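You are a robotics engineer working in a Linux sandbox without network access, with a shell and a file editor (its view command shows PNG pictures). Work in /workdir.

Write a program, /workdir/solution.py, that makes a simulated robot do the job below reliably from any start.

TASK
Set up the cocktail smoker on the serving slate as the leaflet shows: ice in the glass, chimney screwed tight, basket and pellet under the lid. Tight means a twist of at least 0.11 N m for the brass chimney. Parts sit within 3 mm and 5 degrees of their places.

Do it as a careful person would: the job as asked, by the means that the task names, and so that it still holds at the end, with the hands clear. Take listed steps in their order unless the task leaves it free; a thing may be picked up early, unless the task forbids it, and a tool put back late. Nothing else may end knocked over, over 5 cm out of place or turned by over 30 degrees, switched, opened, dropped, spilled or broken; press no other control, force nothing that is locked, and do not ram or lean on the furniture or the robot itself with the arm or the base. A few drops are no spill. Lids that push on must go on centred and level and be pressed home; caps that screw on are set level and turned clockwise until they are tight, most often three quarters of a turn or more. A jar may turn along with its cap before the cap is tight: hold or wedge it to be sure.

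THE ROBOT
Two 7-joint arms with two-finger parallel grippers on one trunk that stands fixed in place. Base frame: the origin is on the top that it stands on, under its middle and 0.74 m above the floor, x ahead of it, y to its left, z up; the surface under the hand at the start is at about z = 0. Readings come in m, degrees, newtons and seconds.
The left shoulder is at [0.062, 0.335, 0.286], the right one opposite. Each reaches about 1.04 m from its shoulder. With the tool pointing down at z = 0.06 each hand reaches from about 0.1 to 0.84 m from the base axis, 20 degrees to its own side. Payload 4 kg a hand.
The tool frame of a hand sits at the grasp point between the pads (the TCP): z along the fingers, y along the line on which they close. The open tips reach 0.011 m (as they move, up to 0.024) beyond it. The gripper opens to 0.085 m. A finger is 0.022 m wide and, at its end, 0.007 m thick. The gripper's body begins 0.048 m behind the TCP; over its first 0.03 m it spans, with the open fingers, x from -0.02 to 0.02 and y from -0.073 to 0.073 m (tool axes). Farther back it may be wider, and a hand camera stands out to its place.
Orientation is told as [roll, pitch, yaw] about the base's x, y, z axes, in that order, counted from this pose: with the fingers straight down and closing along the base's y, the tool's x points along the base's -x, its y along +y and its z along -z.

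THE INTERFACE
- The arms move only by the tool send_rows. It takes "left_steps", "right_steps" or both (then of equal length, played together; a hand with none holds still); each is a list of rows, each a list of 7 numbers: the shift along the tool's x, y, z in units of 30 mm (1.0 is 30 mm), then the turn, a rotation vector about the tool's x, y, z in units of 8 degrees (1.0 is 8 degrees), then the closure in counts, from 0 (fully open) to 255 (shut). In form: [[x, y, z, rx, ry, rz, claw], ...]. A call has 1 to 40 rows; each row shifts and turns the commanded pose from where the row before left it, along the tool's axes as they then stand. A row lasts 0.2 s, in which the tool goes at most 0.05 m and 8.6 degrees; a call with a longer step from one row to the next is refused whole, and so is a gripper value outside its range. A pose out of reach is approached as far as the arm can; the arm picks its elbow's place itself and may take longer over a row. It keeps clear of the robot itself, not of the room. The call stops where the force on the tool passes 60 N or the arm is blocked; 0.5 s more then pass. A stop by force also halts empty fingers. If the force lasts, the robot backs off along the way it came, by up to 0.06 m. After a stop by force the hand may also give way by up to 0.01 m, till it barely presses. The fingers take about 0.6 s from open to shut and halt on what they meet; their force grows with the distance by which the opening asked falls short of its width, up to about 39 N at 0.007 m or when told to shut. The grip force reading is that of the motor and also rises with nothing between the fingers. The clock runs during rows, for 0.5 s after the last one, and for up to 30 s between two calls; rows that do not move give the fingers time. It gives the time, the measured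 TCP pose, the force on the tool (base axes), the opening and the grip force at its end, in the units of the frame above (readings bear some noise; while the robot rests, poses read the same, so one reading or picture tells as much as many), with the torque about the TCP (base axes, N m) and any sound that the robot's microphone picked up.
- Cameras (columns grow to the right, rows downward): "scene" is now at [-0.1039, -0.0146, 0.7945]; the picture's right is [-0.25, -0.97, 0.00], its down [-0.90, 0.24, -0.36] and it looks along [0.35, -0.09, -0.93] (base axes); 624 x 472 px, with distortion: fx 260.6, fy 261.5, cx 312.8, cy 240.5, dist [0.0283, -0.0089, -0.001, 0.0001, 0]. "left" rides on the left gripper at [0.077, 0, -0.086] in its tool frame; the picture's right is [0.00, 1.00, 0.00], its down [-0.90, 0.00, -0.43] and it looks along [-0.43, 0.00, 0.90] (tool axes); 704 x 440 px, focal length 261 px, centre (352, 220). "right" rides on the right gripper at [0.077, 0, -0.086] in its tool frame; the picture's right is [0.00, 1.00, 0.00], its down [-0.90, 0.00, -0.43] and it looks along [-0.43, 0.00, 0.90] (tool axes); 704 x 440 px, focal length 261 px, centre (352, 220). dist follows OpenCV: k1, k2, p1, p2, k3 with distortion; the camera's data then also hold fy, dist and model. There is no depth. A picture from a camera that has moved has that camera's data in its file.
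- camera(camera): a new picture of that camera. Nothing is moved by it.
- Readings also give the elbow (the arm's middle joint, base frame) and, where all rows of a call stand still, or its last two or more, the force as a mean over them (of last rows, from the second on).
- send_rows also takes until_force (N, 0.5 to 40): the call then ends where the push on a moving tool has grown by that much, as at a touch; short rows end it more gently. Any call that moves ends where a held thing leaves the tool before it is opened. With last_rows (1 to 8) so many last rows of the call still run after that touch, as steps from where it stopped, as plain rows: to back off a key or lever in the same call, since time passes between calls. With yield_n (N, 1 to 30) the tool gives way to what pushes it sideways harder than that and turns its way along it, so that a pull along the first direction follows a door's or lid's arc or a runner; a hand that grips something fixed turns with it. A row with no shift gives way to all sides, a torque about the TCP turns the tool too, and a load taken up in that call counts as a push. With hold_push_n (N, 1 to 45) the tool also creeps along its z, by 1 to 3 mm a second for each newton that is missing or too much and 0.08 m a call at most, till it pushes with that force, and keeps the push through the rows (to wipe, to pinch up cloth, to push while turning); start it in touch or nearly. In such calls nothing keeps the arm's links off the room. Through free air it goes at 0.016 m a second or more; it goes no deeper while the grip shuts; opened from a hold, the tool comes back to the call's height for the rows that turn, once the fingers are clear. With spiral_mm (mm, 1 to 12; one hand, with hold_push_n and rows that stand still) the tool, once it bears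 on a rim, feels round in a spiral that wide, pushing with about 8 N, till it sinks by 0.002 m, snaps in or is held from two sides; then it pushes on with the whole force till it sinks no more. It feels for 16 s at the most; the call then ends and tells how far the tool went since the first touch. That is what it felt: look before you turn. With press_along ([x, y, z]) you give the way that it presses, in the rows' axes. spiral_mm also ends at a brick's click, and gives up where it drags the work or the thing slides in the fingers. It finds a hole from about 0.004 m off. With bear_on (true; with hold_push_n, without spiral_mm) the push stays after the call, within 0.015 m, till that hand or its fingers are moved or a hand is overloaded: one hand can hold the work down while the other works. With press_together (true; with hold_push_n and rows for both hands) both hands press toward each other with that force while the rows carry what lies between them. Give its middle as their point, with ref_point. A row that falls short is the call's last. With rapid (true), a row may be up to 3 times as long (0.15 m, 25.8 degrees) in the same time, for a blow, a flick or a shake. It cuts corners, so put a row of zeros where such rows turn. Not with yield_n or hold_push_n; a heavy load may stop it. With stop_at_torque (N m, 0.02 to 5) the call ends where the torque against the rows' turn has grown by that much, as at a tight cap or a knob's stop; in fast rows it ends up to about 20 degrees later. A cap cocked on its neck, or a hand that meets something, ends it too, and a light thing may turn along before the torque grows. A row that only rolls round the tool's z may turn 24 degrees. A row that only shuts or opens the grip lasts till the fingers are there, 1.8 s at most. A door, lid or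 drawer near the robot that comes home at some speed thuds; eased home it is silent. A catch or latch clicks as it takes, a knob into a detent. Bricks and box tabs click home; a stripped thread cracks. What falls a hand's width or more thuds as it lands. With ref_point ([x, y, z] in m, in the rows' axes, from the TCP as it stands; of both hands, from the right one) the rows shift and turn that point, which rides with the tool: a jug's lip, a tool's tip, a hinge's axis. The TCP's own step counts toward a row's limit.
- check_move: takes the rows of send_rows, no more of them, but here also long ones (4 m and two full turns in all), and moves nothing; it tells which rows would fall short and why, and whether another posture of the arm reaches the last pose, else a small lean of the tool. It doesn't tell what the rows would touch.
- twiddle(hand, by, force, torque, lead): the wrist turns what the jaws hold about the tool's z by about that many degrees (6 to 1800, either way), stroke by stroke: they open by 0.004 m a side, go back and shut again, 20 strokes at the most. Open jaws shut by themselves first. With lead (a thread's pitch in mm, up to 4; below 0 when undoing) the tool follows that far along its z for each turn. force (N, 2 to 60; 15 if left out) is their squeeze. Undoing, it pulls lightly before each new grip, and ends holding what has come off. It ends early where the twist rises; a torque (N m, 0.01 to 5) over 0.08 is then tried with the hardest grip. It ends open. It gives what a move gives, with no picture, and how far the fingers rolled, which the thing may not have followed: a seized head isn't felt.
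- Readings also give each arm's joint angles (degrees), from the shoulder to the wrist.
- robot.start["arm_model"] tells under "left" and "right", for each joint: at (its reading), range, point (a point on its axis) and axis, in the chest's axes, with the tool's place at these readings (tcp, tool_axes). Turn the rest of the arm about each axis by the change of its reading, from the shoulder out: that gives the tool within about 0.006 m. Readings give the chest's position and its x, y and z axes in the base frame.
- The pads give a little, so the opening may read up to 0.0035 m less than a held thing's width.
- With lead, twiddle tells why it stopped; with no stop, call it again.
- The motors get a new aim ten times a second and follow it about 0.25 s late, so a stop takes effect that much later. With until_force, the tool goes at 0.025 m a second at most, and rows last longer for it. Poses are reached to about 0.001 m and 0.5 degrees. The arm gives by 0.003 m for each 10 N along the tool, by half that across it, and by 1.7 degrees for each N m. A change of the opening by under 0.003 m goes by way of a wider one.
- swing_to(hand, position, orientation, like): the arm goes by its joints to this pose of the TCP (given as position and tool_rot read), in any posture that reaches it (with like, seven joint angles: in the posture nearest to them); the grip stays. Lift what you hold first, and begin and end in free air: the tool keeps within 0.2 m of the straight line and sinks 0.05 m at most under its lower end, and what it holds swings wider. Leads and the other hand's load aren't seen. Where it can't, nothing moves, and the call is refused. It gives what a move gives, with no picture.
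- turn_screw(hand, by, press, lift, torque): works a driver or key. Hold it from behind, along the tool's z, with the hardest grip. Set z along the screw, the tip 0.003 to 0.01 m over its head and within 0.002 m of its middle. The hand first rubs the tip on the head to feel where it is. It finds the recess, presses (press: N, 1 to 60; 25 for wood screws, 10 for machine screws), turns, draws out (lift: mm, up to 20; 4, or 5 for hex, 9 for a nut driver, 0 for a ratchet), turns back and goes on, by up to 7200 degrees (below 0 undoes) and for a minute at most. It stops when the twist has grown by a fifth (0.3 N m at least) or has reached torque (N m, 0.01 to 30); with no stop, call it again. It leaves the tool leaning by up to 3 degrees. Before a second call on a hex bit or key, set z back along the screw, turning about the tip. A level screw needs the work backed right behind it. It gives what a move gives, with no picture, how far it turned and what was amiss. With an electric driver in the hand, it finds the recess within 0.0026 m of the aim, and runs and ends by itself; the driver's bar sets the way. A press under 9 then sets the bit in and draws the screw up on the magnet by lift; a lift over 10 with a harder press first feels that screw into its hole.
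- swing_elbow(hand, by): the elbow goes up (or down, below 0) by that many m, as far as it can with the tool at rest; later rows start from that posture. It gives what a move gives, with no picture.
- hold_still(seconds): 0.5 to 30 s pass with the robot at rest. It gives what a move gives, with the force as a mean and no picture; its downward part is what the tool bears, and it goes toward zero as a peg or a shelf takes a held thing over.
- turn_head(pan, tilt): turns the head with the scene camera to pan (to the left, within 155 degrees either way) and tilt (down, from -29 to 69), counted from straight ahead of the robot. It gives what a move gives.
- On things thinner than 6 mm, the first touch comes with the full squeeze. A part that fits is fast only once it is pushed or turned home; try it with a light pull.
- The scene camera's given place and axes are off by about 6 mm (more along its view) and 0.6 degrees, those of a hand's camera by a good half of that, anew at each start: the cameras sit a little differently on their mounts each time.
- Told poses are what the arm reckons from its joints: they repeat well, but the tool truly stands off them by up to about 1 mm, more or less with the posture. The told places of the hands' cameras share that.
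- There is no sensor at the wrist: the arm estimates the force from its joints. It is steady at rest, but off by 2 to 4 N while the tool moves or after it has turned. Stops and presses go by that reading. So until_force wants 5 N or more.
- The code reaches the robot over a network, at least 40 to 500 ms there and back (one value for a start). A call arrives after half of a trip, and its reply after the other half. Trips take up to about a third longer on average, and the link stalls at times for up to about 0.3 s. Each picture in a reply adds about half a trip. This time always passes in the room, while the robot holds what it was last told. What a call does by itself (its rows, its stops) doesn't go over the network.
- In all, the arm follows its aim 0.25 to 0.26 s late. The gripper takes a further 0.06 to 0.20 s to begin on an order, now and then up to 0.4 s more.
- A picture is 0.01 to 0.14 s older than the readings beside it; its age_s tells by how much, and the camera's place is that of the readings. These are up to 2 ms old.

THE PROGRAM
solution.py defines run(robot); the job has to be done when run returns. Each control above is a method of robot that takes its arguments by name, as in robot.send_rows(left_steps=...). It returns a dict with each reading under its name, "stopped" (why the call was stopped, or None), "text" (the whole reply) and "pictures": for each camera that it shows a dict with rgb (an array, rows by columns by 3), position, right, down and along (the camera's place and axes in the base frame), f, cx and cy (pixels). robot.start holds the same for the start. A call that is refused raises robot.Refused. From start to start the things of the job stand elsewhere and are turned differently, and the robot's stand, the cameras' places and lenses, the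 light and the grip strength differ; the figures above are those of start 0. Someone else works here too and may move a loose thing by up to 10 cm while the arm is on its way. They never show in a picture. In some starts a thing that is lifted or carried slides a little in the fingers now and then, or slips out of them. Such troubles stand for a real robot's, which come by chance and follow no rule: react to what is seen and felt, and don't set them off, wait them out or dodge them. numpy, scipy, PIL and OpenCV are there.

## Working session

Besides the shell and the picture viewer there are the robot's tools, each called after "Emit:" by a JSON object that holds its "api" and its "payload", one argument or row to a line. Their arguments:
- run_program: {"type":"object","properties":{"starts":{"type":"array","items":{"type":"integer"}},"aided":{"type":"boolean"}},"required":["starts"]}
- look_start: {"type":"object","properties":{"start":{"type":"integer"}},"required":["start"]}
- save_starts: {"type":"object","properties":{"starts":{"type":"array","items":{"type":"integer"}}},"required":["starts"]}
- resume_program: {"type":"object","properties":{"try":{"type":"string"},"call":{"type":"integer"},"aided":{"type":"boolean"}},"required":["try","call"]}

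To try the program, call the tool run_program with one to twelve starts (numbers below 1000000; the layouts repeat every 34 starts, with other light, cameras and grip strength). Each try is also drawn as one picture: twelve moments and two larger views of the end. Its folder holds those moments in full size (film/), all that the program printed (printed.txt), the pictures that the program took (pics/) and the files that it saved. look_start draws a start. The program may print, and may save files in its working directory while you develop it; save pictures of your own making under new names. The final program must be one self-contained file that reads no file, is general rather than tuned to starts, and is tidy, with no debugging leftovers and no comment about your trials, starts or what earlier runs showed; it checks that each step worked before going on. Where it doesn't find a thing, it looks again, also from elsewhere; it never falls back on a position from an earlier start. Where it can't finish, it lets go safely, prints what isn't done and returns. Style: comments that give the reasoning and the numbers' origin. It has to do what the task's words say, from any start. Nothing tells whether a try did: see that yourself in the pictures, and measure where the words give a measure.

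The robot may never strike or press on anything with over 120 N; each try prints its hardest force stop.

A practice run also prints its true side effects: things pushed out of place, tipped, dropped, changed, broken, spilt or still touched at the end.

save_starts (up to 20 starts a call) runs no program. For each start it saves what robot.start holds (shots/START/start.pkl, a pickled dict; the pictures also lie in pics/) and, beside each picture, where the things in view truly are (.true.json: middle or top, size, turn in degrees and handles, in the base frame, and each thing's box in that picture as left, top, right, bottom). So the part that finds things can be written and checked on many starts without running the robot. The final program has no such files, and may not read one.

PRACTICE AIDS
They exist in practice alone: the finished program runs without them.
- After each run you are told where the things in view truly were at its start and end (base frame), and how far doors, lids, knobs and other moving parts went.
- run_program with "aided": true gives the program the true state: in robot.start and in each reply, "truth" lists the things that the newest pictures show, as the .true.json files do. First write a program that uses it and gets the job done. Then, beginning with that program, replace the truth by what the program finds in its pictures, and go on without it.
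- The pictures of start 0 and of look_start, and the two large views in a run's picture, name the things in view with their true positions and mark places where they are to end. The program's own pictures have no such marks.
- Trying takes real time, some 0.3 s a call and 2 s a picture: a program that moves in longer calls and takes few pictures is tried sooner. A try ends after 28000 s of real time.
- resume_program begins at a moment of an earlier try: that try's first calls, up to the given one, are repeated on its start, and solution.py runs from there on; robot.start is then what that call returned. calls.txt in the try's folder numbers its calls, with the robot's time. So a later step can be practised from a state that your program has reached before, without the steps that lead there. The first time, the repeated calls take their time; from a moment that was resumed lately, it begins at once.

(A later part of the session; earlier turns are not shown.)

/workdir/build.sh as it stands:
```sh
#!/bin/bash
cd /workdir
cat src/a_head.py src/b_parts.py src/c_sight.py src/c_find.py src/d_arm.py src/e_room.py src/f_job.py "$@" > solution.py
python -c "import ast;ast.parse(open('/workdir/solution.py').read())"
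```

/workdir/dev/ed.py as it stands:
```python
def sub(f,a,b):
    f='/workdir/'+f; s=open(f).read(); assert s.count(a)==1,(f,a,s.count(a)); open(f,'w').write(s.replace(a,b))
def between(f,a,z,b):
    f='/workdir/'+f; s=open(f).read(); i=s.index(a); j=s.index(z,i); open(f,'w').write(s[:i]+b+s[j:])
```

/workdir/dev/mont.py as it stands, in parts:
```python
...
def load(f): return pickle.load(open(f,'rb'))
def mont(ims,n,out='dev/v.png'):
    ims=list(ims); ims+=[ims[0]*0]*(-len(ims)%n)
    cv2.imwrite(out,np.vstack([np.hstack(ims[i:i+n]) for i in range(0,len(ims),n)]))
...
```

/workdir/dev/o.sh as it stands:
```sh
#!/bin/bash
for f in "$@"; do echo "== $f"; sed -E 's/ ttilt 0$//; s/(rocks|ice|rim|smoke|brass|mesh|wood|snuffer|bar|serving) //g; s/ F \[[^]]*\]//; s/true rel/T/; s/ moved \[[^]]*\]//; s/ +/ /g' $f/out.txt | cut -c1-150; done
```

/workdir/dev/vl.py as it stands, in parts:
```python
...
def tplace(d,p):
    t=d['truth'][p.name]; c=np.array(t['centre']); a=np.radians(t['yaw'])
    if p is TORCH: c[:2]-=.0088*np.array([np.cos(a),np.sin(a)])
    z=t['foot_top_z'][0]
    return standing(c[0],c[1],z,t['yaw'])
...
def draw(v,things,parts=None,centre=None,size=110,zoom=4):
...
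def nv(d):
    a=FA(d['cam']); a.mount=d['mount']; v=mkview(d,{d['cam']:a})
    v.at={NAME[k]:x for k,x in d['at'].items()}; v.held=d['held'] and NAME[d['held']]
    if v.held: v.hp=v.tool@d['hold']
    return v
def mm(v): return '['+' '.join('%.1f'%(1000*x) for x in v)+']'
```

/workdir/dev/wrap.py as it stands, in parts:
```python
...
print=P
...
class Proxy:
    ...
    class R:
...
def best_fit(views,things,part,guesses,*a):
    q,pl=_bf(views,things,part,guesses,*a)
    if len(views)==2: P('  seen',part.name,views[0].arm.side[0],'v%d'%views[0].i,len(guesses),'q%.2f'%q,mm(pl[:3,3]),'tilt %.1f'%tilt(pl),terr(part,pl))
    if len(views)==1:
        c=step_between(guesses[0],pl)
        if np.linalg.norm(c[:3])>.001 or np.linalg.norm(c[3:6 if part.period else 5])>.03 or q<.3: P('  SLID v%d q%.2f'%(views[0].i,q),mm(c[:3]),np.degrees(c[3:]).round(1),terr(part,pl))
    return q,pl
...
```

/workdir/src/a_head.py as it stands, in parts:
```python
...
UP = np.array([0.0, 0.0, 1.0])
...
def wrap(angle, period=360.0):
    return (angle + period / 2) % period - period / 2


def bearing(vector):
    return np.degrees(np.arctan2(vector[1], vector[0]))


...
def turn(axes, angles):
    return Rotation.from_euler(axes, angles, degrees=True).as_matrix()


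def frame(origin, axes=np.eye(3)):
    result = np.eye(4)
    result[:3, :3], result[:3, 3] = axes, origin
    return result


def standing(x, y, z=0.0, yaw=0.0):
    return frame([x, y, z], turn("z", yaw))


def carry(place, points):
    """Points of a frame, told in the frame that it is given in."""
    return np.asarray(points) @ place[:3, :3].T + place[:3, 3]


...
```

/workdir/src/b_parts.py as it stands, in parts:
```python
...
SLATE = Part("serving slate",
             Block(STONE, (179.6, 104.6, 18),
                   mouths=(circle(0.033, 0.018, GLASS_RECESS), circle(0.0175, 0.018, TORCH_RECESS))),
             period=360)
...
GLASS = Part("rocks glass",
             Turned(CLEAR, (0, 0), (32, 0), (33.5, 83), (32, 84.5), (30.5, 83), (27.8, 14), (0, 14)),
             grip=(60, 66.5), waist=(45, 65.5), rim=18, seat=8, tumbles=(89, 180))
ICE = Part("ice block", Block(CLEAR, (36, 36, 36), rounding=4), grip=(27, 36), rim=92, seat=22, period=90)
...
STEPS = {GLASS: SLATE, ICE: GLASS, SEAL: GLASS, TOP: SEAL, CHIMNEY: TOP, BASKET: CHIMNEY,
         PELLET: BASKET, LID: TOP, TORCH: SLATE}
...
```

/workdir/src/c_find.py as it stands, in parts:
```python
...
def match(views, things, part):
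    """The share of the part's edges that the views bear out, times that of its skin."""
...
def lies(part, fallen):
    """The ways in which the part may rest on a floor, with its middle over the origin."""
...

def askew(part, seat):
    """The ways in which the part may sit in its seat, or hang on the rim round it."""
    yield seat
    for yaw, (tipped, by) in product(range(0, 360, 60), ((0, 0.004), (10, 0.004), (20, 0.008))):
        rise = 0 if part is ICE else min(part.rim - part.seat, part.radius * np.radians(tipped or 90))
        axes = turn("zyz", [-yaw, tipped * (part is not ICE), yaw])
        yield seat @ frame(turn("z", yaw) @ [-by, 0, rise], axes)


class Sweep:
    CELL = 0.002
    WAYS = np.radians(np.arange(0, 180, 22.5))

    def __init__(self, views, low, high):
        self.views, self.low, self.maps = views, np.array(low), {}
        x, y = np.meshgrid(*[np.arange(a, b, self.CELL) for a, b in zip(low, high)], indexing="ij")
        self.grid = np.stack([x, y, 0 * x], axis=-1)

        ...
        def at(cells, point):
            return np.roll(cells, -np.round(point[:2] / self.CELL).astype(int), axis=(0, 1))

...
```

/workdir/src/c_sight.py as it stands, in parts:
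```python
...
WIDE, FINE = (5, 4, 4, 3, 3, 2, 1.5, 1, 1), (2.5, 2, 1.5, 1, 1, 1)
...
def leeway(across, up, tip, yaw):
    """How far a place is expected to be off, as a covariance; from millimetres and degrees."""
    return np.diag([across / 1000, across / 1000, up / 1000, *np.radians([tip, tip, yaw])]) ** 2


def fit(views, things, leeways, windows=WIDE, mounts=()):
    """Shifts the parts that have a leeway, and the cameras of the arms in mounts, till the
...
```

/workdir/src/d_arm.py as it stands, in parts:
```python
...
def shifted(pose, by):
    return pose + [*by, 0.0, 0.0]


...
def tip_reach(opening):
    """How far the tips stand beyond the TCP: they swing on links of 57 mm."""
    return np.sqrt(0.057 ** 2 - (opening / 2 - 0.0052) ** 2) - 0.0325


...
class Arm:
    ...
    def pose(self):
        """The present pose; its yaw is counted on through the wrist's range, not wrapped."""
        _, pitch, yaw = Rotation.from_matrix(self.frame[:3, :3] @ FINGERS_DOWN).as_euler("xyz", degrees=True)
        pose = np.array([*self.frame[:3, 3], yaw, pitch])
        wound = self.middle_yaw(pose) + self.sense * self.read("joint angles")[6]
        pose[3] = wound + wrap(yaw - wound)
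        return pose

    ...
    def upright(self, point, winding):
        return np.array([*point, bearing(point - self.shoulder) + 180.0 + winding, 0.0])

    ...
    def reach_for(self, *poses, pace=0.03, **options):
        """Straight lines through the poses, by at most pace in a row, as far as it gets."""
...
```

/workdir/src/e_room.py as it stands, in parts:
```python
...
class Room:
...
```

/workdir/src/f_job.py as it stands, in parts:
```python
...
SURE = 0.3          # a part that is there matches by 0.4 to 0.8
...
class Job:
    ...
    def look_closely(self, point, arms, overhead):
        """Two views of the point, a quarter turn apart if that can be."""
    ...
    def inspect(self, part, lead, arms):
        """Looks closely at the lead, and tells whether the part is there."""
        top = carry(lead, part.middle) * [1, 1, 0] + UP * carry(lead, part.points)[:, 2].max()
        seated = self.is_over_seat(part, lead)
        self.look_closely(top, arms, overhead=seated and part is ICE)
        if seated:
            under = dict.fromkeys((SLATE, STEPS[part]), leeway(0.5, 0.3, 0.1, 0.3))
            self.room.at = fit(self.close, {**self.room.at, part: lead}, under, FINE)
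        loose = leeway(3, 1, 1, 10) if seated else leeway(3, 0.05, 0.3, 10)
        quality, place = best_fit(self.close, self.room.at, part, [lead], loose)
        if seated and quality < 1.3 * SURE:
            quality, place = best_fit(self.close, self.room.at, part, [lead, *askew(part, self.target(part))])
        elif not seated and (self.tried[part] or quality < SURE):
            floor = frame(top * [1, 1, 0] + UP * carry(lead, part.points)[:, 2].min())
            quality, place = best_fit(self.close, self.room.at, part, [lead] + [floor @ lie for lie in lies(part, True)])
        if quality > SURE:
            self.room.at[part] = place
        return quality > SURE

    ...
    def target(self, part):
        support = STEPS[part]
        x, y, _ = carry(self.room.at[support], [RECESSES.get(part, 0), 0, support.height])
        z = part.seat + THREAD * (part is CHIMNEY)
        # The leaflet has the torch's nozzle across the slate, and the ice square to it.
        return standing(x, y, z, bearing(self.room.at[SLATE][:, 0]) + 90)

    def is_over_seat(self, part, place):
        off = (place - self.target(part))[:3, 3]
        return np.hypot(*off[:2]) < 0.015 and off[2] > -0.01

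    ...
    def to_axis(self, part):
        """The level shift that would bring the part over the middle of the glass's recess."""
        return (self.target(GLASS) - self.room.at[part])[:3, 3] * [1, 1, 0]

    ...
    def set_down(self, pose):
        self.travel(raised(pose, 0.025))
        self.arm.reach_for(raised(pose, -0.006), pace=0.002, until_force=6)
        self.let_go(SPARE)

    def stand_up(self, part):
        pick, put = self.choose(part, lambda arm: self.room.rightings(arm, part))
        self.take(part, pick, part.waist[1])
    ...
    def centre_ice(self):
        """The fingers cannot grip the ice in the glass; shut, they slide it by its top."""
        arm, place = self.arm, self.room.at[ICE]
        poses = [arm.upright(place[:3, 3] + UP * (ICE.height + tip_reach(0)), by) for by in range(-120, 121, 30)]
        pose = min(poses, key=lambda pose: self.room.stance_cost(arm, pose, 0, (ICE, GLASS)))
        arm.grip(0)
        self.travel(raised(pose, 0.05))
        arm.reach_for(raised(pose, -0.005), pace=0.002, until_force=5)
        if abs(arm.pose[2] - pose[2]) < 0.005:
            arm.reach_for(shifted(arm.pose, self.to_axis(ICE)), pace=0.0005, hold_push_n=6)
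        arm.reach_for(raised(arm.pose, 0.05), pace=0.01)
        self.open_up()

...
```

Emit:
{"api": "resume_program", "payload": {
  "try": "026_start3406",
  "call": 96,
  "aided": true
}}

```text
start 3406: the program ran to its end; ended at 299 s after 58 calls; force stops 0; side effects: sm ice is still touched; sm glass is still touched; picture: runs/031_start3406/film.png
truly, at the start (base frame, m): serving slate middle [0.349, -0.11, 0.009], turned 2.0 degrees; rocks glass middle [0.23, 0.12, 0.042], turned -12.0 degrees; ice block middle [0.21, -0.168, 0.018], turned 44.0 degrees; rim seal middle [0.189, 0.018, 0.006], turned -80.0 degrees; smoke top middle [0.425, 0.045, 0.018], turned -90.0 degrees; mesh basket middle [0.145, -0.299, 0.012], turned -86.0 degrees; wood pellet middle [0.319, -0.343, 0.016], turned -124.0 degrees; snuffer lid middle [0.089, -0.109, 0.035], turned -165.0 degrees; bar torch middle [0.304, -0.21, 0.054], turned 42.0 degrees; brass chimney middle [0.12, -0.228, 0.014], turned -44.0 degrees; smoker leaflet middle [0.579, -0.075, 0.133], turned -90.0 degrees; ice dish middle [0.33, 0.105, 0.005], turned -90.0 degrees; thumb nut middle [0.34, 0.215, 0.01], turned -90.0 degrees; thumb nut middle [0.285, 0.215, 0.01], turned -90.0 degrees; button plate middle [0.425, 0.28, 0.014], turned -90.0 degrees; plate rest middle [0.425, 0.28, 0.006], turned -90.0 degrees
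truly, at the end (base frame, m): serving slate middle [0.349, -0.11, 0.009], turned 2.0 degrees; rocks glass middle [0.322, -0.11, 0.05], turned -33.0 degrees; ice block middle [0.322, -0.11, 0.076], turned 92.0 degrees; rim seal middle [0.189, 0.018, 0.006], turned -80.0 degrees; smoke top middle [0.425, 0.045, 0.018], turned -90.0 degrees; mesh basket middle [0.145, -0.299, 0.012], turned -86.0 degrees; wood pellet middle [0.319, -0.343, 0.016], turned -124.0 degrees; snuffer lid middle [0.089, -0.109, 0.035], turned -165.0 degrees; bar torch middle [0.304, -0.21, 0.054], turned 42.0 degrees; brass chimney middle [0.12, -0.228, 0.014], turned -44.0 degrees; ice dish middle [0.33, 0.105, 0.005], turned -90.0 degrees; smoker leaflet middle [0.579, -0.075, 0.133], turned -90.0 degrees; thumb nut middle [0.34, 0.215, 0.01], turned -90.0 degrees; thumb nut middle [0.285, 0.215, 0.01], turned -90.0 degrees; yellow button middle [0.223, 0.253, 0.007], turned -90.0 degrees; button plate middle [0.425, 0.28, 0.014], turned -90.0 degrees
24 [0.1 -0.3 -3.9] [ 0.6 -1.   0.4] 0.0359 true rel[0.0 0.0] z36.0 [0.
27 [0.1 -0.4 -3.9] [ 0.1 -1.   0.9] 0.0359 true rel[0.0 0.0] z36.0 [0.
30 [-0.0 -0.3 -3.9] [-0.1 -0.1  1. ] 0.0359 true rel[0.0 0.0] z36.0 [0
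33 [-0.0 -0.3 -3.9] [0.3 0.6 0.6] 0.0359 true rel[0.0 0.0] z36.0 [0.32
36 [0.0 -0.3 -3.9] [0.7 1.3 0.1] 0.0359 true rel[0.0 0.0] z36.0 [0.322
39 [-0.0 -0.4 -3.9] [-0.9 -0.4  0.9] 0.0359 true rel[0.0 0.0] z36.0 [0
cpu 2 pics 19
```

```bash
cd /workdir; cat runs/031*/out.txt | cut -c1-150
```

```text
 
  seen ice block r v0 1 q0.59 [210.4 -168.5 0.1] tilt 0.0 err[0.4 -0.5 0.1] y0.9 ttilt 0
  plan left [45.  0.] [92.  0.] cost 0.2
  take ice block v2 q0.50 moved [-1.9 -0.9 -0.0] err[-1.5 -1.4 0.1] y-0.3 ttilt 0
  put_in rocks glass v5 q0.62 moved [-2.5 -1.1 -0.6] err[-1.7 -0.4 1.1] ttilt 0
  down [0.5 0.1 -0.2] F [ 0.3 -0.2  0.9] true rel[0.0 0.0] z40.0
3 [0.2 -0.4 -3.1] [-0.2 -0.1 -0.2] 0.0359 true rel[0.0 1.0] z37.0 [0.322, -0.11, 0.05] 0
6 [0.1 -0.3 -3.7] [ 1.1 -0.7  2.4] 0.0359 true rel[0.0 0.0] z36.0 [0.322, -0.11, 0.05] 0
9 [0.1 -0.1 -3.7] [-1.7  0.6  0.2] 0.0359 true rel[0.0 1.0] z36.0 [0.322, -0.11, 0.05] 0
12 [0.1 -0.2 -3.7] [-0.3 -0.7  0.2] 0.0359 true rel[0.0 1.0] z36.0 [0.322, -0.11, 0.05] 0
15 [0.0 -0.2 -3.7] [-0.3 -0.1  0.4] 0.0359 true rel[0.0 1.0] z36.0 [0.322, -0.11, 0.05] 0
18 [0.0 -0.2 -3.9] [1.  0.7 0. ] 0.0359 true rel[0.0 0.0] z36.0 [0.322, -0.11, 0.05] 0
21 [-0.0 -0.3 -3.9] [ 0.6 -0.7  0.8] 0.0359 true rel[0.0 0.0] z36.0 [0.322, -0.11, 0.05] 0
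24 [0.1 -0.3 -3.9] [ 0.6 -1.   0.4] 0.0359 true rel[0.0 0.0] z36.0 [0.322, -0.11, 0.05] 0
27 [0.1 -0.4 -3.9] [ 0.1 -1.   0.9] 0.0359 true rel[0.0 0.0] z36.0 [0.322, -0.11, 0.05] 0
30 [-0.0 -0.3 -3.9] [-0.1 -0.1  1. ] 0.0359 true rel[0.0 0.0] z36.0 [0.322, -0.11, 0.05] 0
33 [-0.0 -0.3 -3.9] [0.3 0.6 0.6] 0.0359 true rel[0.0 0.0] z36.0 [0.322, -0.11, 0.05] 0
36 [0.0 -0.3 -3.9] [0.7 1.3 0.1] 0.0359 true rel[0.0 0.0] z36.0 [0.322, -0.11, 0.05] 0
39 [-0.0 -0.4 -3.9] [-0.9 -0.4  0.9] 0.0359 true rel[0.0 0.0] z36.0 [0.322, -0.11, 0.05] 0
cpu 2 pics 19
```

```bash
cd /workdir; export OMP_NUM_THREADS=1; cat > dev/t28.py <<'E'
from vl import *
import pickle
ims=[]
for f in ('029_start3401','030_start3406'):
    L=pickle.load(open(f'/workdir/runs/{f}/log.pkl','rb'))
    for i in range(0,14,2):
        vs=[nv(L[i]),nv(L[i+1])]; at=dict(vs[0].at)
        g=fit(vs,at,{GLASS:leeway(2,.3,.1,.3)},WIDE)
        tg=tplace(L[i],GLASS); off=(carry(g[GLASS],UP*.06)-tg[:3,3])*[1,1,0]
        tp=frame(off)@tplace(L[i],ICE)
        x,y,_=carry(g[GLASS],UP*.0845); seat=standing(x,y,ICE.seat,bearing(at[SLATE][:,0])+90)
        out=[]
        for gs,lw,w in (([seat],leeway(3,.1,.1,10),WIDE),
                        ([seat@standing(a,b,0,c) for a,b,c in product((0,-.0025,.0025),(0,-.0025,.0025),(0,-8,8))],leeway(1.5,.1,.1,5),FINE)):
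            q,pl=best_fit(vs,g,ICE,gs,lw,w); out.append('q%.2f %s y%.0f'%(q,mm((pl-tp)[:2,3]),wrap(bearing(pl[:,0])-bearing(tp[:,0]),90)))
        print(f[-4:],i,mm((tp-seat)[:2,3]),' | '.join(out))
        g[ICE]=pl
        if i in (0,4,8): ims+=[draw(v,g,[ICE],carry(pl,ICE.middle),size=100,zoom=3) for v in vs]
mont(ims,4)
E
python3 dev/t28.py | cut -c1-170
```

```text
3401 0 [2.1 1.9] q0.48 [-0.5 -0.0] y1 | q0.49 [-0.5 0.0] y1
3401 2 [2.0 1.9] q0.50 [-0.5 -0.0] y1 | q0.50 [-0.5 0.0] y1
3401 4 [4.0 -0.1] q0.49 [-0.8 0.5] y-0 | q0.50 [-0.8 0.6] y0
3401 6 [1.1 -0.1] q0.49 [0.0 0.7] y0 | q0.49 [-0.0 0.6] y0
3401 8 [-0.9 -3.0] q0.54 [-0.3 0.7] y0 | q0.54 [-0.2 0.7] y0
3401 10 [4.0 1.0] q0.49 [-0.4 -0.2] y-0 | q0.49 [-0.5 -0.2] y-0
3401 12 [2.1 -0.0] q0.50 [-0.7 0.6] y0 | q0.50 [-0.7 0.6] y0
3406 0 [-0.0 3.9] q0.47 [-0.5 -0.8] y0 | q0.47 [-0.5 -0.8] y0
3406 2 [-0.0 3.8] q0.47 [-0.4 -0.6] y-0 | q0.47 [-0.4 -0.6] y-0
3406 4 [-2.0 -3.1] q0.45 [0.4 0.9] y-0 | q0.46 [0.4 0.9] y-0
3406 6 [-0.0 -2.1] q0.42 [0.1 0.6] y-0 | q0.42 [0.1 0.6] y-0
3406 8 [-2.0 1.9] q0.46 [0.0 -0.5] y-0 | q0.45 [0.1 -0.5] y-0
3406 10 [-0.0 -4.0] q0.39 [0.1 0.4] y1 | q0.41 [-0.0 0.5] y-0
3406 12 [-0.0 -2.1] q0.43 [-0.3 0.8] y0 | q0.43 [-0.3 0.8] y0
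```

View /workdir/dev/v.png

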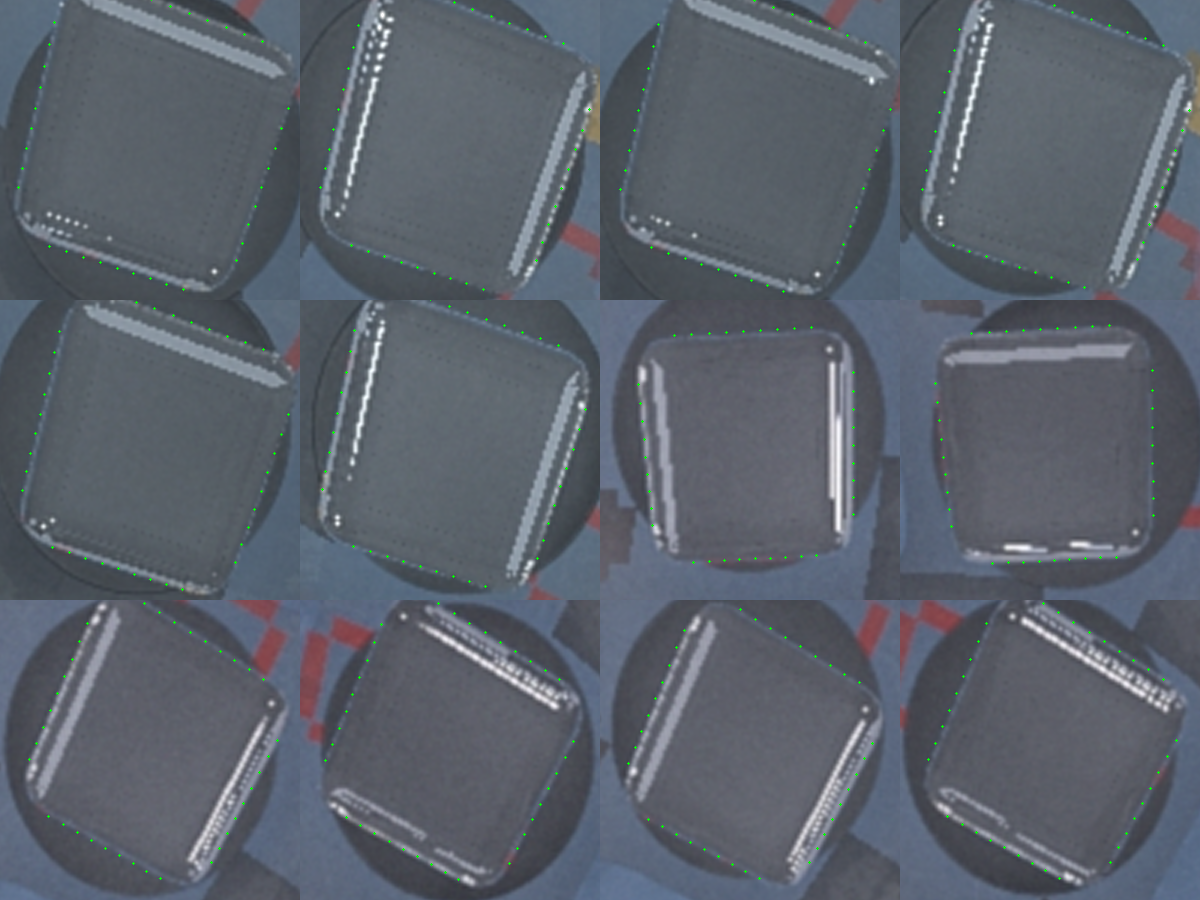

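```bash
cd /workdir/dev; export OMP_NUM_THREADS=1; python3 - <<'E'
from ed import *
between('src/c_find.py','def askew(','class Sweep','''def askew(part, seat):
    """The ways in which the part may sit in its seat, or hang on the rim round it."""
    for yaw in range(0, part.period or 1, 15):
        yield seat @ standing(0, 0, 0, yaw)
    if part is not ICE:    # which is too small and slippery to hang
        for yaw, (tipped, by) in product(range(0, 360, 60), ((0, 0.004), (10, 0.004), (20, 0.008))):
            rise = min(part.rim - part.seat, part.radius * np.radians(tipped or 90))
            yield seat @ frame(turn("z", yaw) @ [-by, 0, rise], turn("zyz", [-yaw, tipped, yaw]))


''')
between('src/f_job.py','''        top = carry(lead, part.middle) * [1, 1, 0]''','''        if quality > SURE:
            self.room.at[part] = place''','''        heights, middle = carry(lead, part.points)[:, 2], carry(lead, part.middle) * [1, 1, 0]
        seated = self.is_over_seat(part, lead)
        in_glass = seated and part is ICE
        self.look_closely(middle + UP * heights.max(), arms, overhead=in_glass)
        if seated:
            under = dict.fromkeys((SLATE, STEPS[part]), leeway(0.5, 0.3, 0.1, 0.3))
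            self.room.at = fit(self.close, {**self.room.at, part: lead}, under, FINE)
        # On a flat floor, a part's height and tilt are known.
        loose = leeway(3, 1, 1, 10) if seated and not in_glass else leeway(3, 0.05, 0.3, 10)
        quality, place = best_fit(self.close, self.room.at, part, [lead], loose)
        if seated and quality < 1.3 * SURE:
            quality, place = best_fit(self.close, self.room.at, part, [lead, *askew(part, self.target(part))], loose)
        elif not seated and (self.tried[part] or quality < SURE):
            floor = frame(middle + UP * heights.min())
            quality, place = best_fit(self.close, self.room.at, part, [lead] + [floor @ lie for lie in lies(part, True)])
''')
sub('src/f_job.py','''pace=0.002, until_force=5)
        if abs(arm.pose[2] - pose[2]) < 0.005:
            arm.reach_for(shifted(arm.pose, self.to_axis(ICE)), pace=0.0005, hold_push_n=6)
''','''pace=0.002, until_force=6)
        if abs(arm.pose[2] - pose[2]) < 0.005:
            arm.reach_for(shifted(arm.pose, by), pace=0.0005, hold_push_n=6)
            self.room.at[ICE] = frame(by) @ place
''')
sub('src/f_job.py','''        arm, place = self.arm, self.room.at[ICE]
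        poses = [arm.upright(place[:3, 3] + UP * (ICE.height + tip_reach(0)), by) for by in range(-120, 121, 30)]
''','''        arm, place, by = self.arm, self.room.at[ICE], self.to_axis(ICE)
        point = place[:3, 3] + UP * (ICE.height + tip_reach(0))
        poses = [arm.upright(point, winding) for winding in range(-120, 121, 30)]
''')
E
cd ..; cat > dev/t29.py <<'E'
from vl import *
import pickle
order=list(STEPS); R={p:[] for p in order}; T={p:[] for p in order}
for f in sorted(glob.glob('/workdir/runs/02[26]*/log.pkl')):
    L=pickle.load(open(f,'rb'))
    for k,p in enumerate(order):
        idx=[i for i,d in enumerate(L) if d['part']==p.name and 'inspect' in d['tag']][-2:]
        if len(idx)<2 or idx[-1]+1>=len(L): continue
        vs=[nv(L[i]) for i in idx]; at=nv(L[idx[-1]+1]).at
        j=Job.__new__(Job); j.room=Room(); j.room.at=at
        if p not in at or not j.is_over_seat(p,at[p]): continue
        T[p].append(match(vs,at,p))
        if k+1<len(order):
            n=order[k+1]
            R[n].append(best_fit(vs,at,n,list(askew(n,j.target(n))),leeway(3,1,1,10))[0])
for p in order: print(p.name,'true',np.round(T[p],2),'false',np.round(R[p],2))
E
python3 dev/t29.py
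```

```text
rocks glass true [0.73 0.73 0.68 0.73 0.7  0.72 0.73 0.71] false []
ice block true [0.46 0.42 0.41 0.42 0.45 0.43 0.44 0.4 ] false [0.24 0.21 0.22 0.22 0.28 0.19 0.22 0.19]
rim seal true [0.78 0.81 0.75 0.73 0.81 0.76 0.79 0.76] false [0.   0.   0.   0.   0.   0.07 0.   0.  ]
smoke top true [0.68 0.68 0.62 0.65 0.68 0.6  0.67 0.65] false [0.01 0.02 0.01 0.01 0.03 0.   0.   0.04]
brass chimney true [0.59 0.58 0.54 0.59 0.58 0.56 0.56 0.55] false [0.04 0.07 0.09 0.08 0.06 0.07 0.07 0.08]
mesh basket true [0.58 0.63 0.54 0.62 0.63 0.57 0.56 0.48] false [0.07 0.09 0.09 0.08 0.1  0.07 0.06 0.1 ]
wood pellet true [0.65 0.58 0.63 0.67 0.67 0.63 0.56 0.63] false [0.07 0.15 0.09 0.09 0.06 0.1  0.06 0.04]
snuffer lid true [0.55 0.52 0.57 0.57 0.49 0.52 0.53] false [0.04 0.04 0.04 0.04 0.03 0.04 0.03 0.04]
bar torch true [] false [0.08 0.15 0.19 0.18 0.18 0.16 0.19]
```

```bash
cd /workdir; ./build.sh dev/wrap.py; cat > dev/s.sh <<'E'
#!/bin/bash
# short summary of a try
for f in "$@"; do dev/o.sh $f | python3 -c "
import sys,re
done=[];
for l in sys.stdin:
    l=l.rstrip()
    m=re.search(r' q(\d\.\d\d)',l)
    if l.startswith('DONE'):
        b=re.findall(r'\[([^]]*)\]',l); n=lambda s:sum(float(x)**2 for x in s.split()[:2])**.5
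        done.append('%s %.1f/%.1f%s'%(l.split()[1][:4],n(b[1]),n(b[3]) if 'torch' not in l else 0,'' if ' z0.0' in l or ' z-0.0' in l else re.search(r' z\S+',l)[0]))
    elif l.startswith((' seen',' take',' put_in')):
        if float(m[1])<.38 or (l.startswith(' seen') and ' 1 q' not in l): print(l)
    elif l.startswith(' plan'):
        if float(l.split()[-1])>3: print(l)
    elif l.startswith(' down'):
        if float(re.findall(r'\[([^]]*)\]',l)[0].split()[2])>2: print(l)
    elif 'check_move' in l or not l.strip() or l.startswith(('cpu','The smoker',' SLID')): pass
    else: print(l[:130])
print(' '.join(done))
"; done
E
chmod +x dev/s.sh
```

```text
(no output)
```

Emit:
{"api": "run_program", "payload": {
  "starts": [3408,3409,3411,3412,3414,3415,3416,3417],
  "aided": true
}}

```text
start 3408: the program ran to its end; ended at 1431 s after 699 calls; force stops 0; side effects: none; picture: runs/032_start3408/film.png
truly, at the start (base frame, m): serving slate middle [0.304, -0.11, 0.009], turned -93.0 degrees; rocks glass middle [0.085, 0.141, 0.042], turned 48.0 degrees; ice block middle [0.242, 0.043, 0.018], turned 155.0 degrees; rim seal middle [0.14, 0.027, 0.006], turned 120.0 degrees; smoke top middle [0.425, 0.045, 0.018], turned -90.0 degrees; mesh basket middle [0.267, -0.255, 0.012], turned -2.0 degrees; wood pellet middle [0.446, -0.237, 0.016], turned 48.0 degrees; snuffer lid middle [0.423, -0.142, 0.035], turned -110.0 degrees; bar torch middle [0.354, -0.278, 0.054], turned 103.0 degrees; brass chimney middle [0.194, -0.271, 0.014], turned 126.0 degrees; smoker leaflet middle [0.582, -0.083, 0.133], turned -90.0 degrees; ice dish middle [0.33, 0.105, 0.005], turned -90.0 degrees; button plate middle [0.425, 0.28, 0.014], turned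 -90.0 degrees; plate rest middle [0.425, 0.28, 0.006], turned -90.0 degrees; thumb nut middle [0.34, 0.215, 0.01], turned -90.0 degrees; thumb nut middle [0.285, 0.215, 0.01], turned -90.0 degrees
truly, at the end (base frame, m): serving slate middle [0.304, -0.109, 0.009], turned -93.0 degrees; rocks glass middle [0.305, -0.08, 0.05], turned -27.0 degrees; smoke top middle [0.307, -0.081, 0.106], turned 60.0 degrees; snuffer lid middle [0.306, -0.08, 0.159], turned -108.0 degrees; bar torch middle [0.31, -0.166, 0.062], turned -2.0 degrees; valve holder middle [0.32, 0.645, 0.009], turned -90.0 degrees
brass chimney: stopped in row 19 (left hand): the held thing left the 
The smoker is set up.
cpu 65 pics 110

start 3409: the program ran to its end; ended at 1012 s after 539 calls; force stops 0; side effects: none; picture: runs/032_start3409/film.png
truly, at the start (base frame, m): serving slate middle [0.317, -0.107, 0.009], turned -88.0 degrees; rocks glass middle [0.202, 0.138, 0.042], turned 76.0 degrees; ice block middle [0.393, 0.15, 0.018], turned 157.0 degrees; rim seal middle [0.202, -0.154, 0.006], turned 171.0 degrees; smoke top middle [0.425, 0.045, 0.018], turned -90.0 degrees; mesh basket middle [0.415, -0.054, 0.012], turned -40.0 degrees; wood pellet middle [0.2, -0.223, 0.016], turned 61.0 degrees; snuffer lid middle [0.198, -0.015, 0.035], turned -29.0 degrees; bar torch middle [0.304, -0.364, 0.054], turned 109.0 degrees; brass chimney middle [0.417, -0.126, 0.014], turned -11.0 degrees; smoker leaflet middle [0.579, -0.075, 0.133], turned -90.0 degrees; ice dish middle [0.33, 0.105, 0.005], turned -90.0 degrees; thumb nut middle [0.34, 0.215, 0.01], turned -90.0 degrees; button plate middle [0.425, 0.28, 0.014], turned -90.0 degrees; thumb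 nut middle [0.285, 0.215, 0.01], turned -90.0 degrees; plate rest middle [0.425, 0.28, 0.006], turned -90.0 degrees
truly, at the end (base frame, m): serving slate middle [0.317, -0.107, 0.009], turned -88.0 degrees; rocks glass middle [0.318, -0.079, 0.05], turned 30.0 degrees; smoke top middle [0.317, -0.079, 0.106], turned -31.0 degrees; snuffer lid middle [0.318, -0.079, 0.159], turned -23.0 degrees; bar torch middle [0.327, -0.165, 0.062], turned 3.0 degrees; valve holder middle [0.32, 0.645, 0.009], turned -90.0 degrees
The smoker is set up.
cpu 51 pics 91

start 3411: the program ran to its end; ended at 3082 s after 1471 calls; force stops 0; side effects: none; picture: runs/032_start3411/film.png
truly, at the start (base frame, m): serving slate middle [0.302, -0.121, 0.009], turned -86.0 degrees; rocks glass middle [0.135, 0.18, 0.042], turned 66.0 degrees; ice block middle [0.426, -0.144, 0.018], turned -174.0 degrees; rim seal middle [0.208, 0.067, 0.006], turned -5.0 degrees; smoke top middle [0.425, 0.091, 0.018], turned -90.0 degrees; mesh basket middle [0.107, -0.189, 0.012], turned -84.0 degrees; wood pellet middle [0.199, -0.009, 0.016], turned -52.0 degrees; snuffer lid middle [0.413, -0.036, 0.035], turned 22.0 degrees; bar torch middle [0.192, -0.247, 0.054], turned -160.0 degrees; brass chimney middle [0.127, -0.112, 0.014], turned 30.0 degrees; smoker leaflet middle [0.579, -0.075, 0.133], turned -90.0 degrees; ice dish middle [0.33, 0.105, 0.005], turned -90.0 degrees; thumb nut middle [0.34, 0.215, 0.01], turned -90.0 degrees; button plate middle [0.425, 0.28, 0.014], turned -90.0 degrees; thumb nut middle [0.285, 0.215, 0.01], turned -90.0 degrees; plate rest middle [0.425, 0.28, 0.006], turned -90.0 degrees
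truly, at the end (base frame, m): serving slate middle [0.305, -0.124, 0.009], turned -88.0 degrees; rocks glass middle [0.306, -0.095, 0.05], turned 36.0 degrees; smoke top middle [0.307, -0.095, 0.106], turned 178.0 degrees; mesh basket middle [0.107, -0.189, 0.012], turned -84.0 degrees; wood pellet middle [0.042, 0.082, 0.016], turned -49.0 degrees; snuffer lid middle [0.413, -0.036, 0.035], turned 22.0 degrees; bar torch middle [0.192, -0.247, 0.054], turned -160.0 degrees; brass chimney middle [0.307, -0.095, 0.128], turned 135.0 degrees; valve holder middle [0.32, 0.645, 0.009], turned -90.0 degrees
ice block: stopped in row 4 (left hand): the held thing left the tool;
Not done: brass chimney, mesh basket, wood pellet, snuffer lid, bar to
cpu 61 pics 95

start 3412: the program ran to its end; ended at 1203 s after 601 calls; force stops 0; side effects: none; picture: runs/032_start3412/film.png
truly, at the start (base frame, m): serving slate middle [0.36, -0.175, 0.009], turned -90.0 degrees; rocks glass middle [0.126, -0.08, 0.042], turned -7.0 degrees; ice block middle [0.214, 0.024, 0.018], turned 11.0 degrees; rim seal middle [0.229, -0.123, 0.006], turned -80.0 degrees; smoke top middle [0.475, -0.055, 0.018], turned -90.0 degrees; mesh basket middle [0.291, -0.346, 0.012], turned 113.0 degrees; wood pellet middle [0.224, -0.232, 0.016], turned -125.0 degrees; snuffer lid middle [0.478, -0.242, 0.035], turned -176.0 degrees; bar torch middle [0.379, -0.419, 0.054], turned -15.0 degrees; brass chimney middle [0.17, -0.312, 0.014], turned -143.0 degrees; ice dish middle [0.38, 0.005, 0.005], turned -90.0 degrees; thumb nut middle [0.39, 0.115, 0.01], turned -90.0 degrees; thumb nut middle [0.335, 0.115, 0.01], turned -90.0 degrees; yellow button middle [0.273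, 0.153, 0.007], turned -90.0 degrees; smoker leaflet middle [0.629, -0.175, 0.133], turned -90.0 degrees; button plate middle [0.475, 0.18, 0.014], turned -90.0 degrees
truly, at the end (base frame, m): serving slate middle [0.36, -0.176, 0.009], turned -90.0 degrees; rocks glass middle [0.362, -0.147, 0.05], turned 7.0 degrees; smoke top middle [0.361, -0.148, 0.106], turned -17.0 degrees; snuffer lid middle [0.361, -0.148, 0.159], turned 173.0 degrees; bar torch middle [0.37, -0.234, 0.062], turned -1.0 degrees
brass chimney: the brass chimney is not where it was; looking again
The smoker is set up.
cpu 58 pics 107

start 3414: the program ran to its end; ended at 971 s after 541 calls; force stops 0; side effects: none; picture: runs/032_start3414/film.png
truly, at the start (base frame, m): serving slate middle [0.295, -0.056, 0.009], turned -95.0 degrees; rocks glass middle [0.158, 0.053, 0.042], turned 57.0 degrees; ice block middle [0.247, 0.086, 0.018], turned -92.0 degrees; rim seal middle [0.226, -0.228, 0.006], turned 148.0 degrees; smoke top middle [0.425, 0.045, 0.018], turned -90.0 degrees; mesh basket middle [0.38, -0.26, 0.012], turned -3.0 degrees; wood pellet middle [0.198, -0.066, 0.016], turned 79.0 degrees; snuffer lid middle [0.425, -0.159, 0.035], turned -101.0 degrees; bar torch middle [0.333, -0.32, 0.054], turned -152.0 degrees; brass chimney middle [0.133, -0.078, 0.014], turned 165.0 degrees; smoker leaflet middle [0.579, -0.075, 0.133], turned -90.0 degrees; ice dish middle [0.33, 0.105, 0.005], turned -90.0 degrees; button plate middle [0.425, 0.28, 0.014], turned -90.0 degrees; plate rest middle [0.425, 0.28, 0.006], turned -90.0 degrees; thumb nut middle [0.34, 0.215, 0.01], turned -90.0 degrees; thumb nut middle [0.285, 0.215, 0.01], turned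 -90.0 degrees
truly, at the end (base frame, m): serving slate middle [0.296, -0.056, 0.009], turned -96.0 degrees; rocks glass middle [0.3, -0.028, 0.05], turned 27.0 degrees; smoke top middle [0.299, -0.027, 0.106], turned -7.0 degrees; snuffer lid middle [0.299, -0.027, 0.159], turned -100.0 degrees; bar torch middle [0.299, -0.114, 0.062], turned -6.0 degrees; valve holder middle [0.32, 0.645, 0.009], turned -90.0 degrees
The smoker is set up.
cpu 50 pics 93

start 3415: the program ran to its end; ended at 1133 s after 614 calls; force stops 0; side effects: none; picture: runs/032_start3415/film.png
truly, at the start (base frame, m): serving slate middle [0.307, -0.089, 0.009], turned -92.0 degrees; rocks glass middle [0.147, -0.097, 0.042], turned 106.0 degrees; ice block middle [0.399, -0.025, 0.018], turned 75.0 degrees; rim seal middle [0.095, -0.223, 0.006], turned 21.0 degrees; smoke top middle [0.185, 0.151, 0.018], turned -142.0 degrees; mesh basket middle [0.268, -0.24, 0.012], turned 148.0 degrees; wood pellet middle [0.225, -0.148, 0.016], turned -102.0 degrees; snuffer lid middle [0.193, -0.302, 0.035], turned 105.0 degrees; bar torch middle [0.102, 0.021, 0.054], turned 119.0 degrees; brass chimney middle [0.2, -0.001, 0.014], turned -111.0 degrees; thumb nut middle [0.34, 0.215, 0.01], turned -90.0 degrees; button plate middle [0.425, 0.28, 0.014], turned -90.0 degrees; ice dish middle [0.33, 0.105, 0.005], turned -90.0 degrees; plate rest middle [0.425, 0.28, 0.006], turned -90.0 degrees; thumb nut middle [0.285, 0.215, 0.01], turned -90.0 degrees; smoker leaflet middle [0.562, -0.053, 0.133], turned -88.0 degrees
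truly, at the end (base frame, m): serving slate middle [0.308, -0.089, 0.009], turned -92.0 degrees; rocks glass middle [0.308, -0.059, 0.05], turned 117.0 degrees; smoke top middle [0.309, -0.06, 0.106], turned 105.0 degrees; snuffer lid middle [0.309, -0.06, 0.159], turned 93.0 degrees; bar torch middle [0.315, -0.148, 0.062], turned -2.0 degrees; valve holder middle [0.32, 0.645, 0.009], turned -90.0 degrees
ice block: the ice block is not held as it should be; looking again
The smoker is set up.
cpu 61 pics 102

start 3416: the program ran to its end; ended at 1030 s after 564 calls; force stops 0; side effects: none; picture: runs/032_start3416/film.png
truly, at the start (base frame, m): serving slate middle [0.283, -0.149, 0.009], turned -94.0 degrees; rocks glass middle [0.18, 0.103, 0.042], turned -89.0 degrees; ice block middle [0.421, -0.09, 0.018], turned -151.0 degrees; rim seal middle [0.143, -0.012, 0.006], turned -122.0 degrees; smoke top middle [0.425, 0.045, 0.018], turned -90.0 degrees; mesh basket middle [0.156, -0.306, 0.012], turned 43.0 degrees; wood pellet middle [0.389, -0.243, 0.016], turned 0.0 degrees; snuffer lid middle [0.151, -0.211, 0.035], turned -97.0 degrees; bar torch middle [0.431, -0.317, 0.054], turned 94.0 degrees; brass chimney middle [0.116, -0.143, 0.014], turned -90.0 degrees; smoker leaflet middle [0.579, -0.075, 0.133], turned -90.0 degrees; ice dish middle [0.33, 0.105, 0.005], turned -90.0 degrees; thumb nut middle [0.34, 0.215, 0.01], turned -90.0 degrees; button plate middle [0.425, 0.28, 0.014], turned -90.0 degrees; plate rest middle [0.425, 0.28, 0.006], turned -90.0 degrees
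truly, at the end (base frame, m): serving slate middle [0.284, -0.149, 0.009], turned -94.0 degrees; rocks glass middle [0.287, -0.122, 0.05], turned -130.0 degrees; smoke top middle [0.285, -0.122, 0.106], turned -32.0 degrees; snuffer lid middle [0.285, -0.122, 0.159], turned -144.0 degrees; bar torch middle [0.288, -0.208, 0.062], turned -4.0 degrees; valve holder middle [0.32, 0.645, 0.009], turned -90.0 degrees
The smoker is set up.
cpu 49 pics 91

start 3417: the program ran to its end; ended at 1055 s after 560 calls; force stops 0; side effects: none; picture: runs/032_start3417/film.png
truly, at the start (base frame, m): serving slate middle [0.284, -0.203, 0.009], turned -99.0 degrees; rocks glass middle [0.147, 0.106, 0.042], turned -180.0 degrees; ice block middle [0.394, -0.32, 0.018], turned 129.0 degrees; rim seal middle [0.13, -0.047, 0.006], turned 106.0 degrees; smoke top middle [0.425, -0.055, 0.018], turned -90.0 degrees; mesh basket middle [0.126, -0.149, 0.012], turned -42.0 degrees; wood pellet middle [0.266, -0.036, 0.016], turned -150.0 degrees; snuffer lid middle [0.417, -0.167, 0.035], turned 115.0 degrees; bar torch middle [0.422, -0.403, 0.054], turned -10.0 degrees; brass chimney middle [0.27, -0.399, 0.014], turned 42.0 degrees; ice dish middle [0.33, 0.005, 0.005], turned -90.0 degrees; thumb nut middle [0.34, 0.115, 0.01], turned -90.0 degrees; smoker leaflet middle [0.579, -0.175, 0.133], turned -90.0 degrees; thumb nut middle [0.285, 0.115, 0.01], turned -90.0 degrees; button plate middle [0.425, 0.18, 0.014], turned -90.0 degrees; plate rest middle [0.425, 0.18, 0.006], turned -90.0 degrees
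truly, at the end (base frame, m): serving slate middle [0.285, -0.203, 0.009], turned -99.0 degrees; rocks glass middle [0.29, -0.176, 0.05], turned 133.0 degrees; smoke top middle [0.289, -0.176, 0.106], turned -34.0 degrees; snuffer lid middle [0.289, -0.176, 0.159], turned 96.0 degrees; bar torch middle [0.284, -0.261, 0.062], turned -9.0 degrees
The smoker is set up.
cpu 50 pics 93
```

```bash
cd /workdir; dev/s.sh runs/032*
```

```text
== runs/032_start3408
 take block v25 q0.34 err[0.8 -0.7 0.2] y-0.9
 #259 send_rows ['stopped in row 19 (left hand): the held thing left the tool; the commanded pose is now the measured ']
chimney: stopped in row 19 (left hand): the held thing left the tool; the commanded pose is now the measured one; looking again
 chart chimney q0.54 [167.3 -59.1 9.4] tilt 55 miderr[0.4 -1.3 0.3] ttilt 51
 seen chimney r v60 51 q0.46 [167.8 -58.5 8.5] tilt 52.1 miderr[0.7 -1.0 -0.1] ttilt 51
 seen chimney r v64 51 q0.49 [172.0 118.7 -0.7] tilt 1.0 err[1.0 -1.3 -0.7]
 twists [ 0.35 0.2 0.2 0.15 0.26 0.27 0.17 -0.05 -0.02 0.14 0.3 -0.04
 0.14 0.22] g 41.9
 twists [0.41 0.41 0.39 0.26 0.36 0.27 0.15 0.11 0.13 0.16 0.21] g 41.9
glas 1.1/1.1 bloc 0.0/1.1 seal 0.0/1.1 top 1.0/2.1 chim 0.0/1.5 bask 1.0/1.8 pell 1.0/2.5 lid 1.4/1.1 torc 1.2/0.0
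== runs/032_start3409
 down [0.4 -1.0 4.4] T[-1.0 1.0] z-2.0
 twists [ 0.04 -0.02 -0.03 0.02 0.09 0.15 0.37 0.29 0.57] g 20.6
glas 1.0/1.0 bloc 1.4/1.4 seal 0.0/1.0 top 1.4/2.2 chim 0.0/1.0 bask 0.0/1.0 pell 1.0/3.0 lid 1.0/2.0 torc 0.9/0.0
== runs/032_start3411
 #128 send_rows ['heard: thud', 'stopped in row 4 (left hand): the held thing left the tool; the commanded pose is now the measure
block: stopped in row 4 (left hand): the held thing left the tool; the commanded pose is now the measured one; looking again
 chart block q0.46 [132.2 26.5 0.0] tilt 0 miderr[-0.8 -0.5 0.0] ttilt 90
 seen block r v37 7 q0.52 [133.0 25.8 -0.0] tilt 0.8 miderr[0.1 -1.0 -0.0] ttilt 90
 take block v39 q0.36 miderr[0.2 -1.2 0.2] ttilt 90
 down [1.1 1.0 6.6] T[2.0 2.0] z6.0
 twists [ 0.33 0.28 0.27 0.22 0.39 0.27 0.03 0.06 -0.1 0.03 -0.05 0.08
 0.01 -0.1 ] g 20.5
 twists [ 0.33 0.36 0.37 0.39 0.52 0.39 -0.03 0.2 -0.02 -0.01 0.05 0.1
 -0.02 0.13] g 20.7
 twists [ 0.4 0.28 0.43 0.45 0.29 0.34 -0.02 0.03 0.12 -0.02 0.02 0.08
 -0.02 0.14] g 20.9
 twists [ 0.33 0.56 0.38 0.42 0.32 0.29 0.05 0.33 0.19 -0.04 0.1 0.19
 0.02 0.04] g 20.9
 twists [ 0.4 0.38 0.54 0.23 0.36 0.42 -0.06 0.02 0.02 -0.08 0.16 -0.01
 0.24 0.08] g 21.6
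 twists [ 0.32 0.4 0.38 0.5 0.31 0.38 0.12 -0. 0.19 -0.02 0.13 0.07
 0.15 0.04] g 21.1
 twists [ 0.47 0.49 0.35 0.49 0.43 0.43 0.1 -0.19 0.04 0.1 -0.08 -0.19
 0.02 0.06] g 20.4
 twists [ 0.63 0.33 0.55 0.42 0.43 0.56 0.07 0.02 0.1 0.06 0.14 -0.04
 -0.17 -0.07] g 20.4
 twists [ 0.24 0.41 0.45 0.38 0.4 0.27 -0.05 0.14 0.1 0.04 0.02 -0.13
 0.06 0.11] g 21.0
 twists [ 0.38 0.47 0.45 0.4 0.42 0.37 0.09 -0.06 -0.1 0.13 -0.07 0.08
 -0.04 -0.07] g 20.9
 twists [ 0.37 0.46 0.25 0.42 0.4 0.33 0.02 0.16 0.08 -0.07 0.15 -0.15
 0.13 -0.13] g 20.2
 twists [ 0.3 0.54 0.38 0.44 0.33 0.35 0.1 0.03 0.06 0.1 0.1 0.17
 -0.1 0.13] g 20.8
 twists [ 0.43 0.51 0.55 0.4 0.25 0.45 0.08 0.01 -0.01 0.1 -0.03 0.16
 0.05 0.07] g 21.2
Not done: chimney, basket, pellet, lid, torch
glas 1.0/1.0 bloc 1.0/1.3 seal 1.0/1.0 top 0.0/1.0
== runs/032_start3412
 down [0.2 -0.3 6.5] T[1.0 0.0] z5.0
chimney: the chimney is not where it was; looking again
 chart chimney q0.46 [142.7 -244.2 0.0] tilt 0 err[-1.3 -0.2 0.0]
 twists [ 0.08 0.03 0.02 0.07 -0.13 0.13 0.26 0.18 0.17] g 20.9
glas 1.0/1.0 bloc 2.0/3.2 seal 0.0/1.0 top 1.0/2.0 chim 0.0/1.0 bask 0.0/1.0 pell 1.0/1.4 lid 0.0/1.0 torc 1.2/0.0
== runs/032_start3414
 take block v25 q0.33 err[0.2 -0.7 0.2] y0.2
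 twists [-0.2 -0.02 -0.06 -0.09 -0.09 -0.08 0.53 0.41 0.67] g 20.9
glas 1.3/1.3 bloc 1.0/1.3 seal 0.0/1.9 top 1.0/1.6 chim 0.0/1.2 bask 0.0/1.2 pell 1.0/2.2 lid 0.0/1.2 torc 0.7/0.0
== runs/032_start3415
 #134 send_rows ['stopped in row 10 (left hand): the held thing left the tool; the commanded pose is now the measured ']
 down [-0.0 -0.3 27.3] T[0.0 0.0] z0.0
 opening 0.0 [309.6 -62.6 145.1]
block: the block is not held as it should be; looking again
 chart block q0.28 [312.1 280.0 -0.0] tilt 0 err[4.1 342.0 -22.0] y-7.4
 seen block r v38 1 q0.18 [310.6 283.2 -0.0] tilt 0.0 err[2.6 345.2 -22.0] y-4.8
 seen block r v38 7 q0.17 [310.4 283.0 -0.7] tilt 0.1 err[2.4 345.0 -22.7] y-5.7
 twists [ 0.03 -0.06 0.1 -0.06 0.16 0.13 0.28 0.04 0.21 0.28 -0. 0.11
 0.32 0.25] g 43.9
 plan left [120. -30.] [ -2. -30.] cost 9.4
glas 1.4/1.4 bloc 0.0/1.0 seal 1.0/0.0 top 1.0/1.0 chim 0.0/1.0 bask 1.0/2.0 pell 0.0/2.0 lid 0.0/1.0 torc 0.7/0.0
== runs/032_start3416
 twists [ 0.16 0.11 0.1 0.12 -0.04 0.14 0.02 0.1 0.04 0.04 0.12 0.38] g 22.1
glas 1.5/1.5 bloc 1.0/2.3 seal 0.0/1.5 top 1.0/2.3 chim 0.0/1.3 bask 1.0/0.9 pell 0.0/0.9 lid 0.0/1.3 torc 0.9/0.0
== runs/032_start3417
 twists [ 0.02 0.03 -0.02 -0. -0.05 0.21 0.37 0.26 0.26] g 40.8
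glas 2.1/2.1 bloc 2.2/1.7 seal 1.0/2.1 top 1.0/1.6 chim 0.0/0.8 bask 0.0/0.8 pell 1.0/0.9 lid 0.0/0.8 torc 0.9/0.0
```

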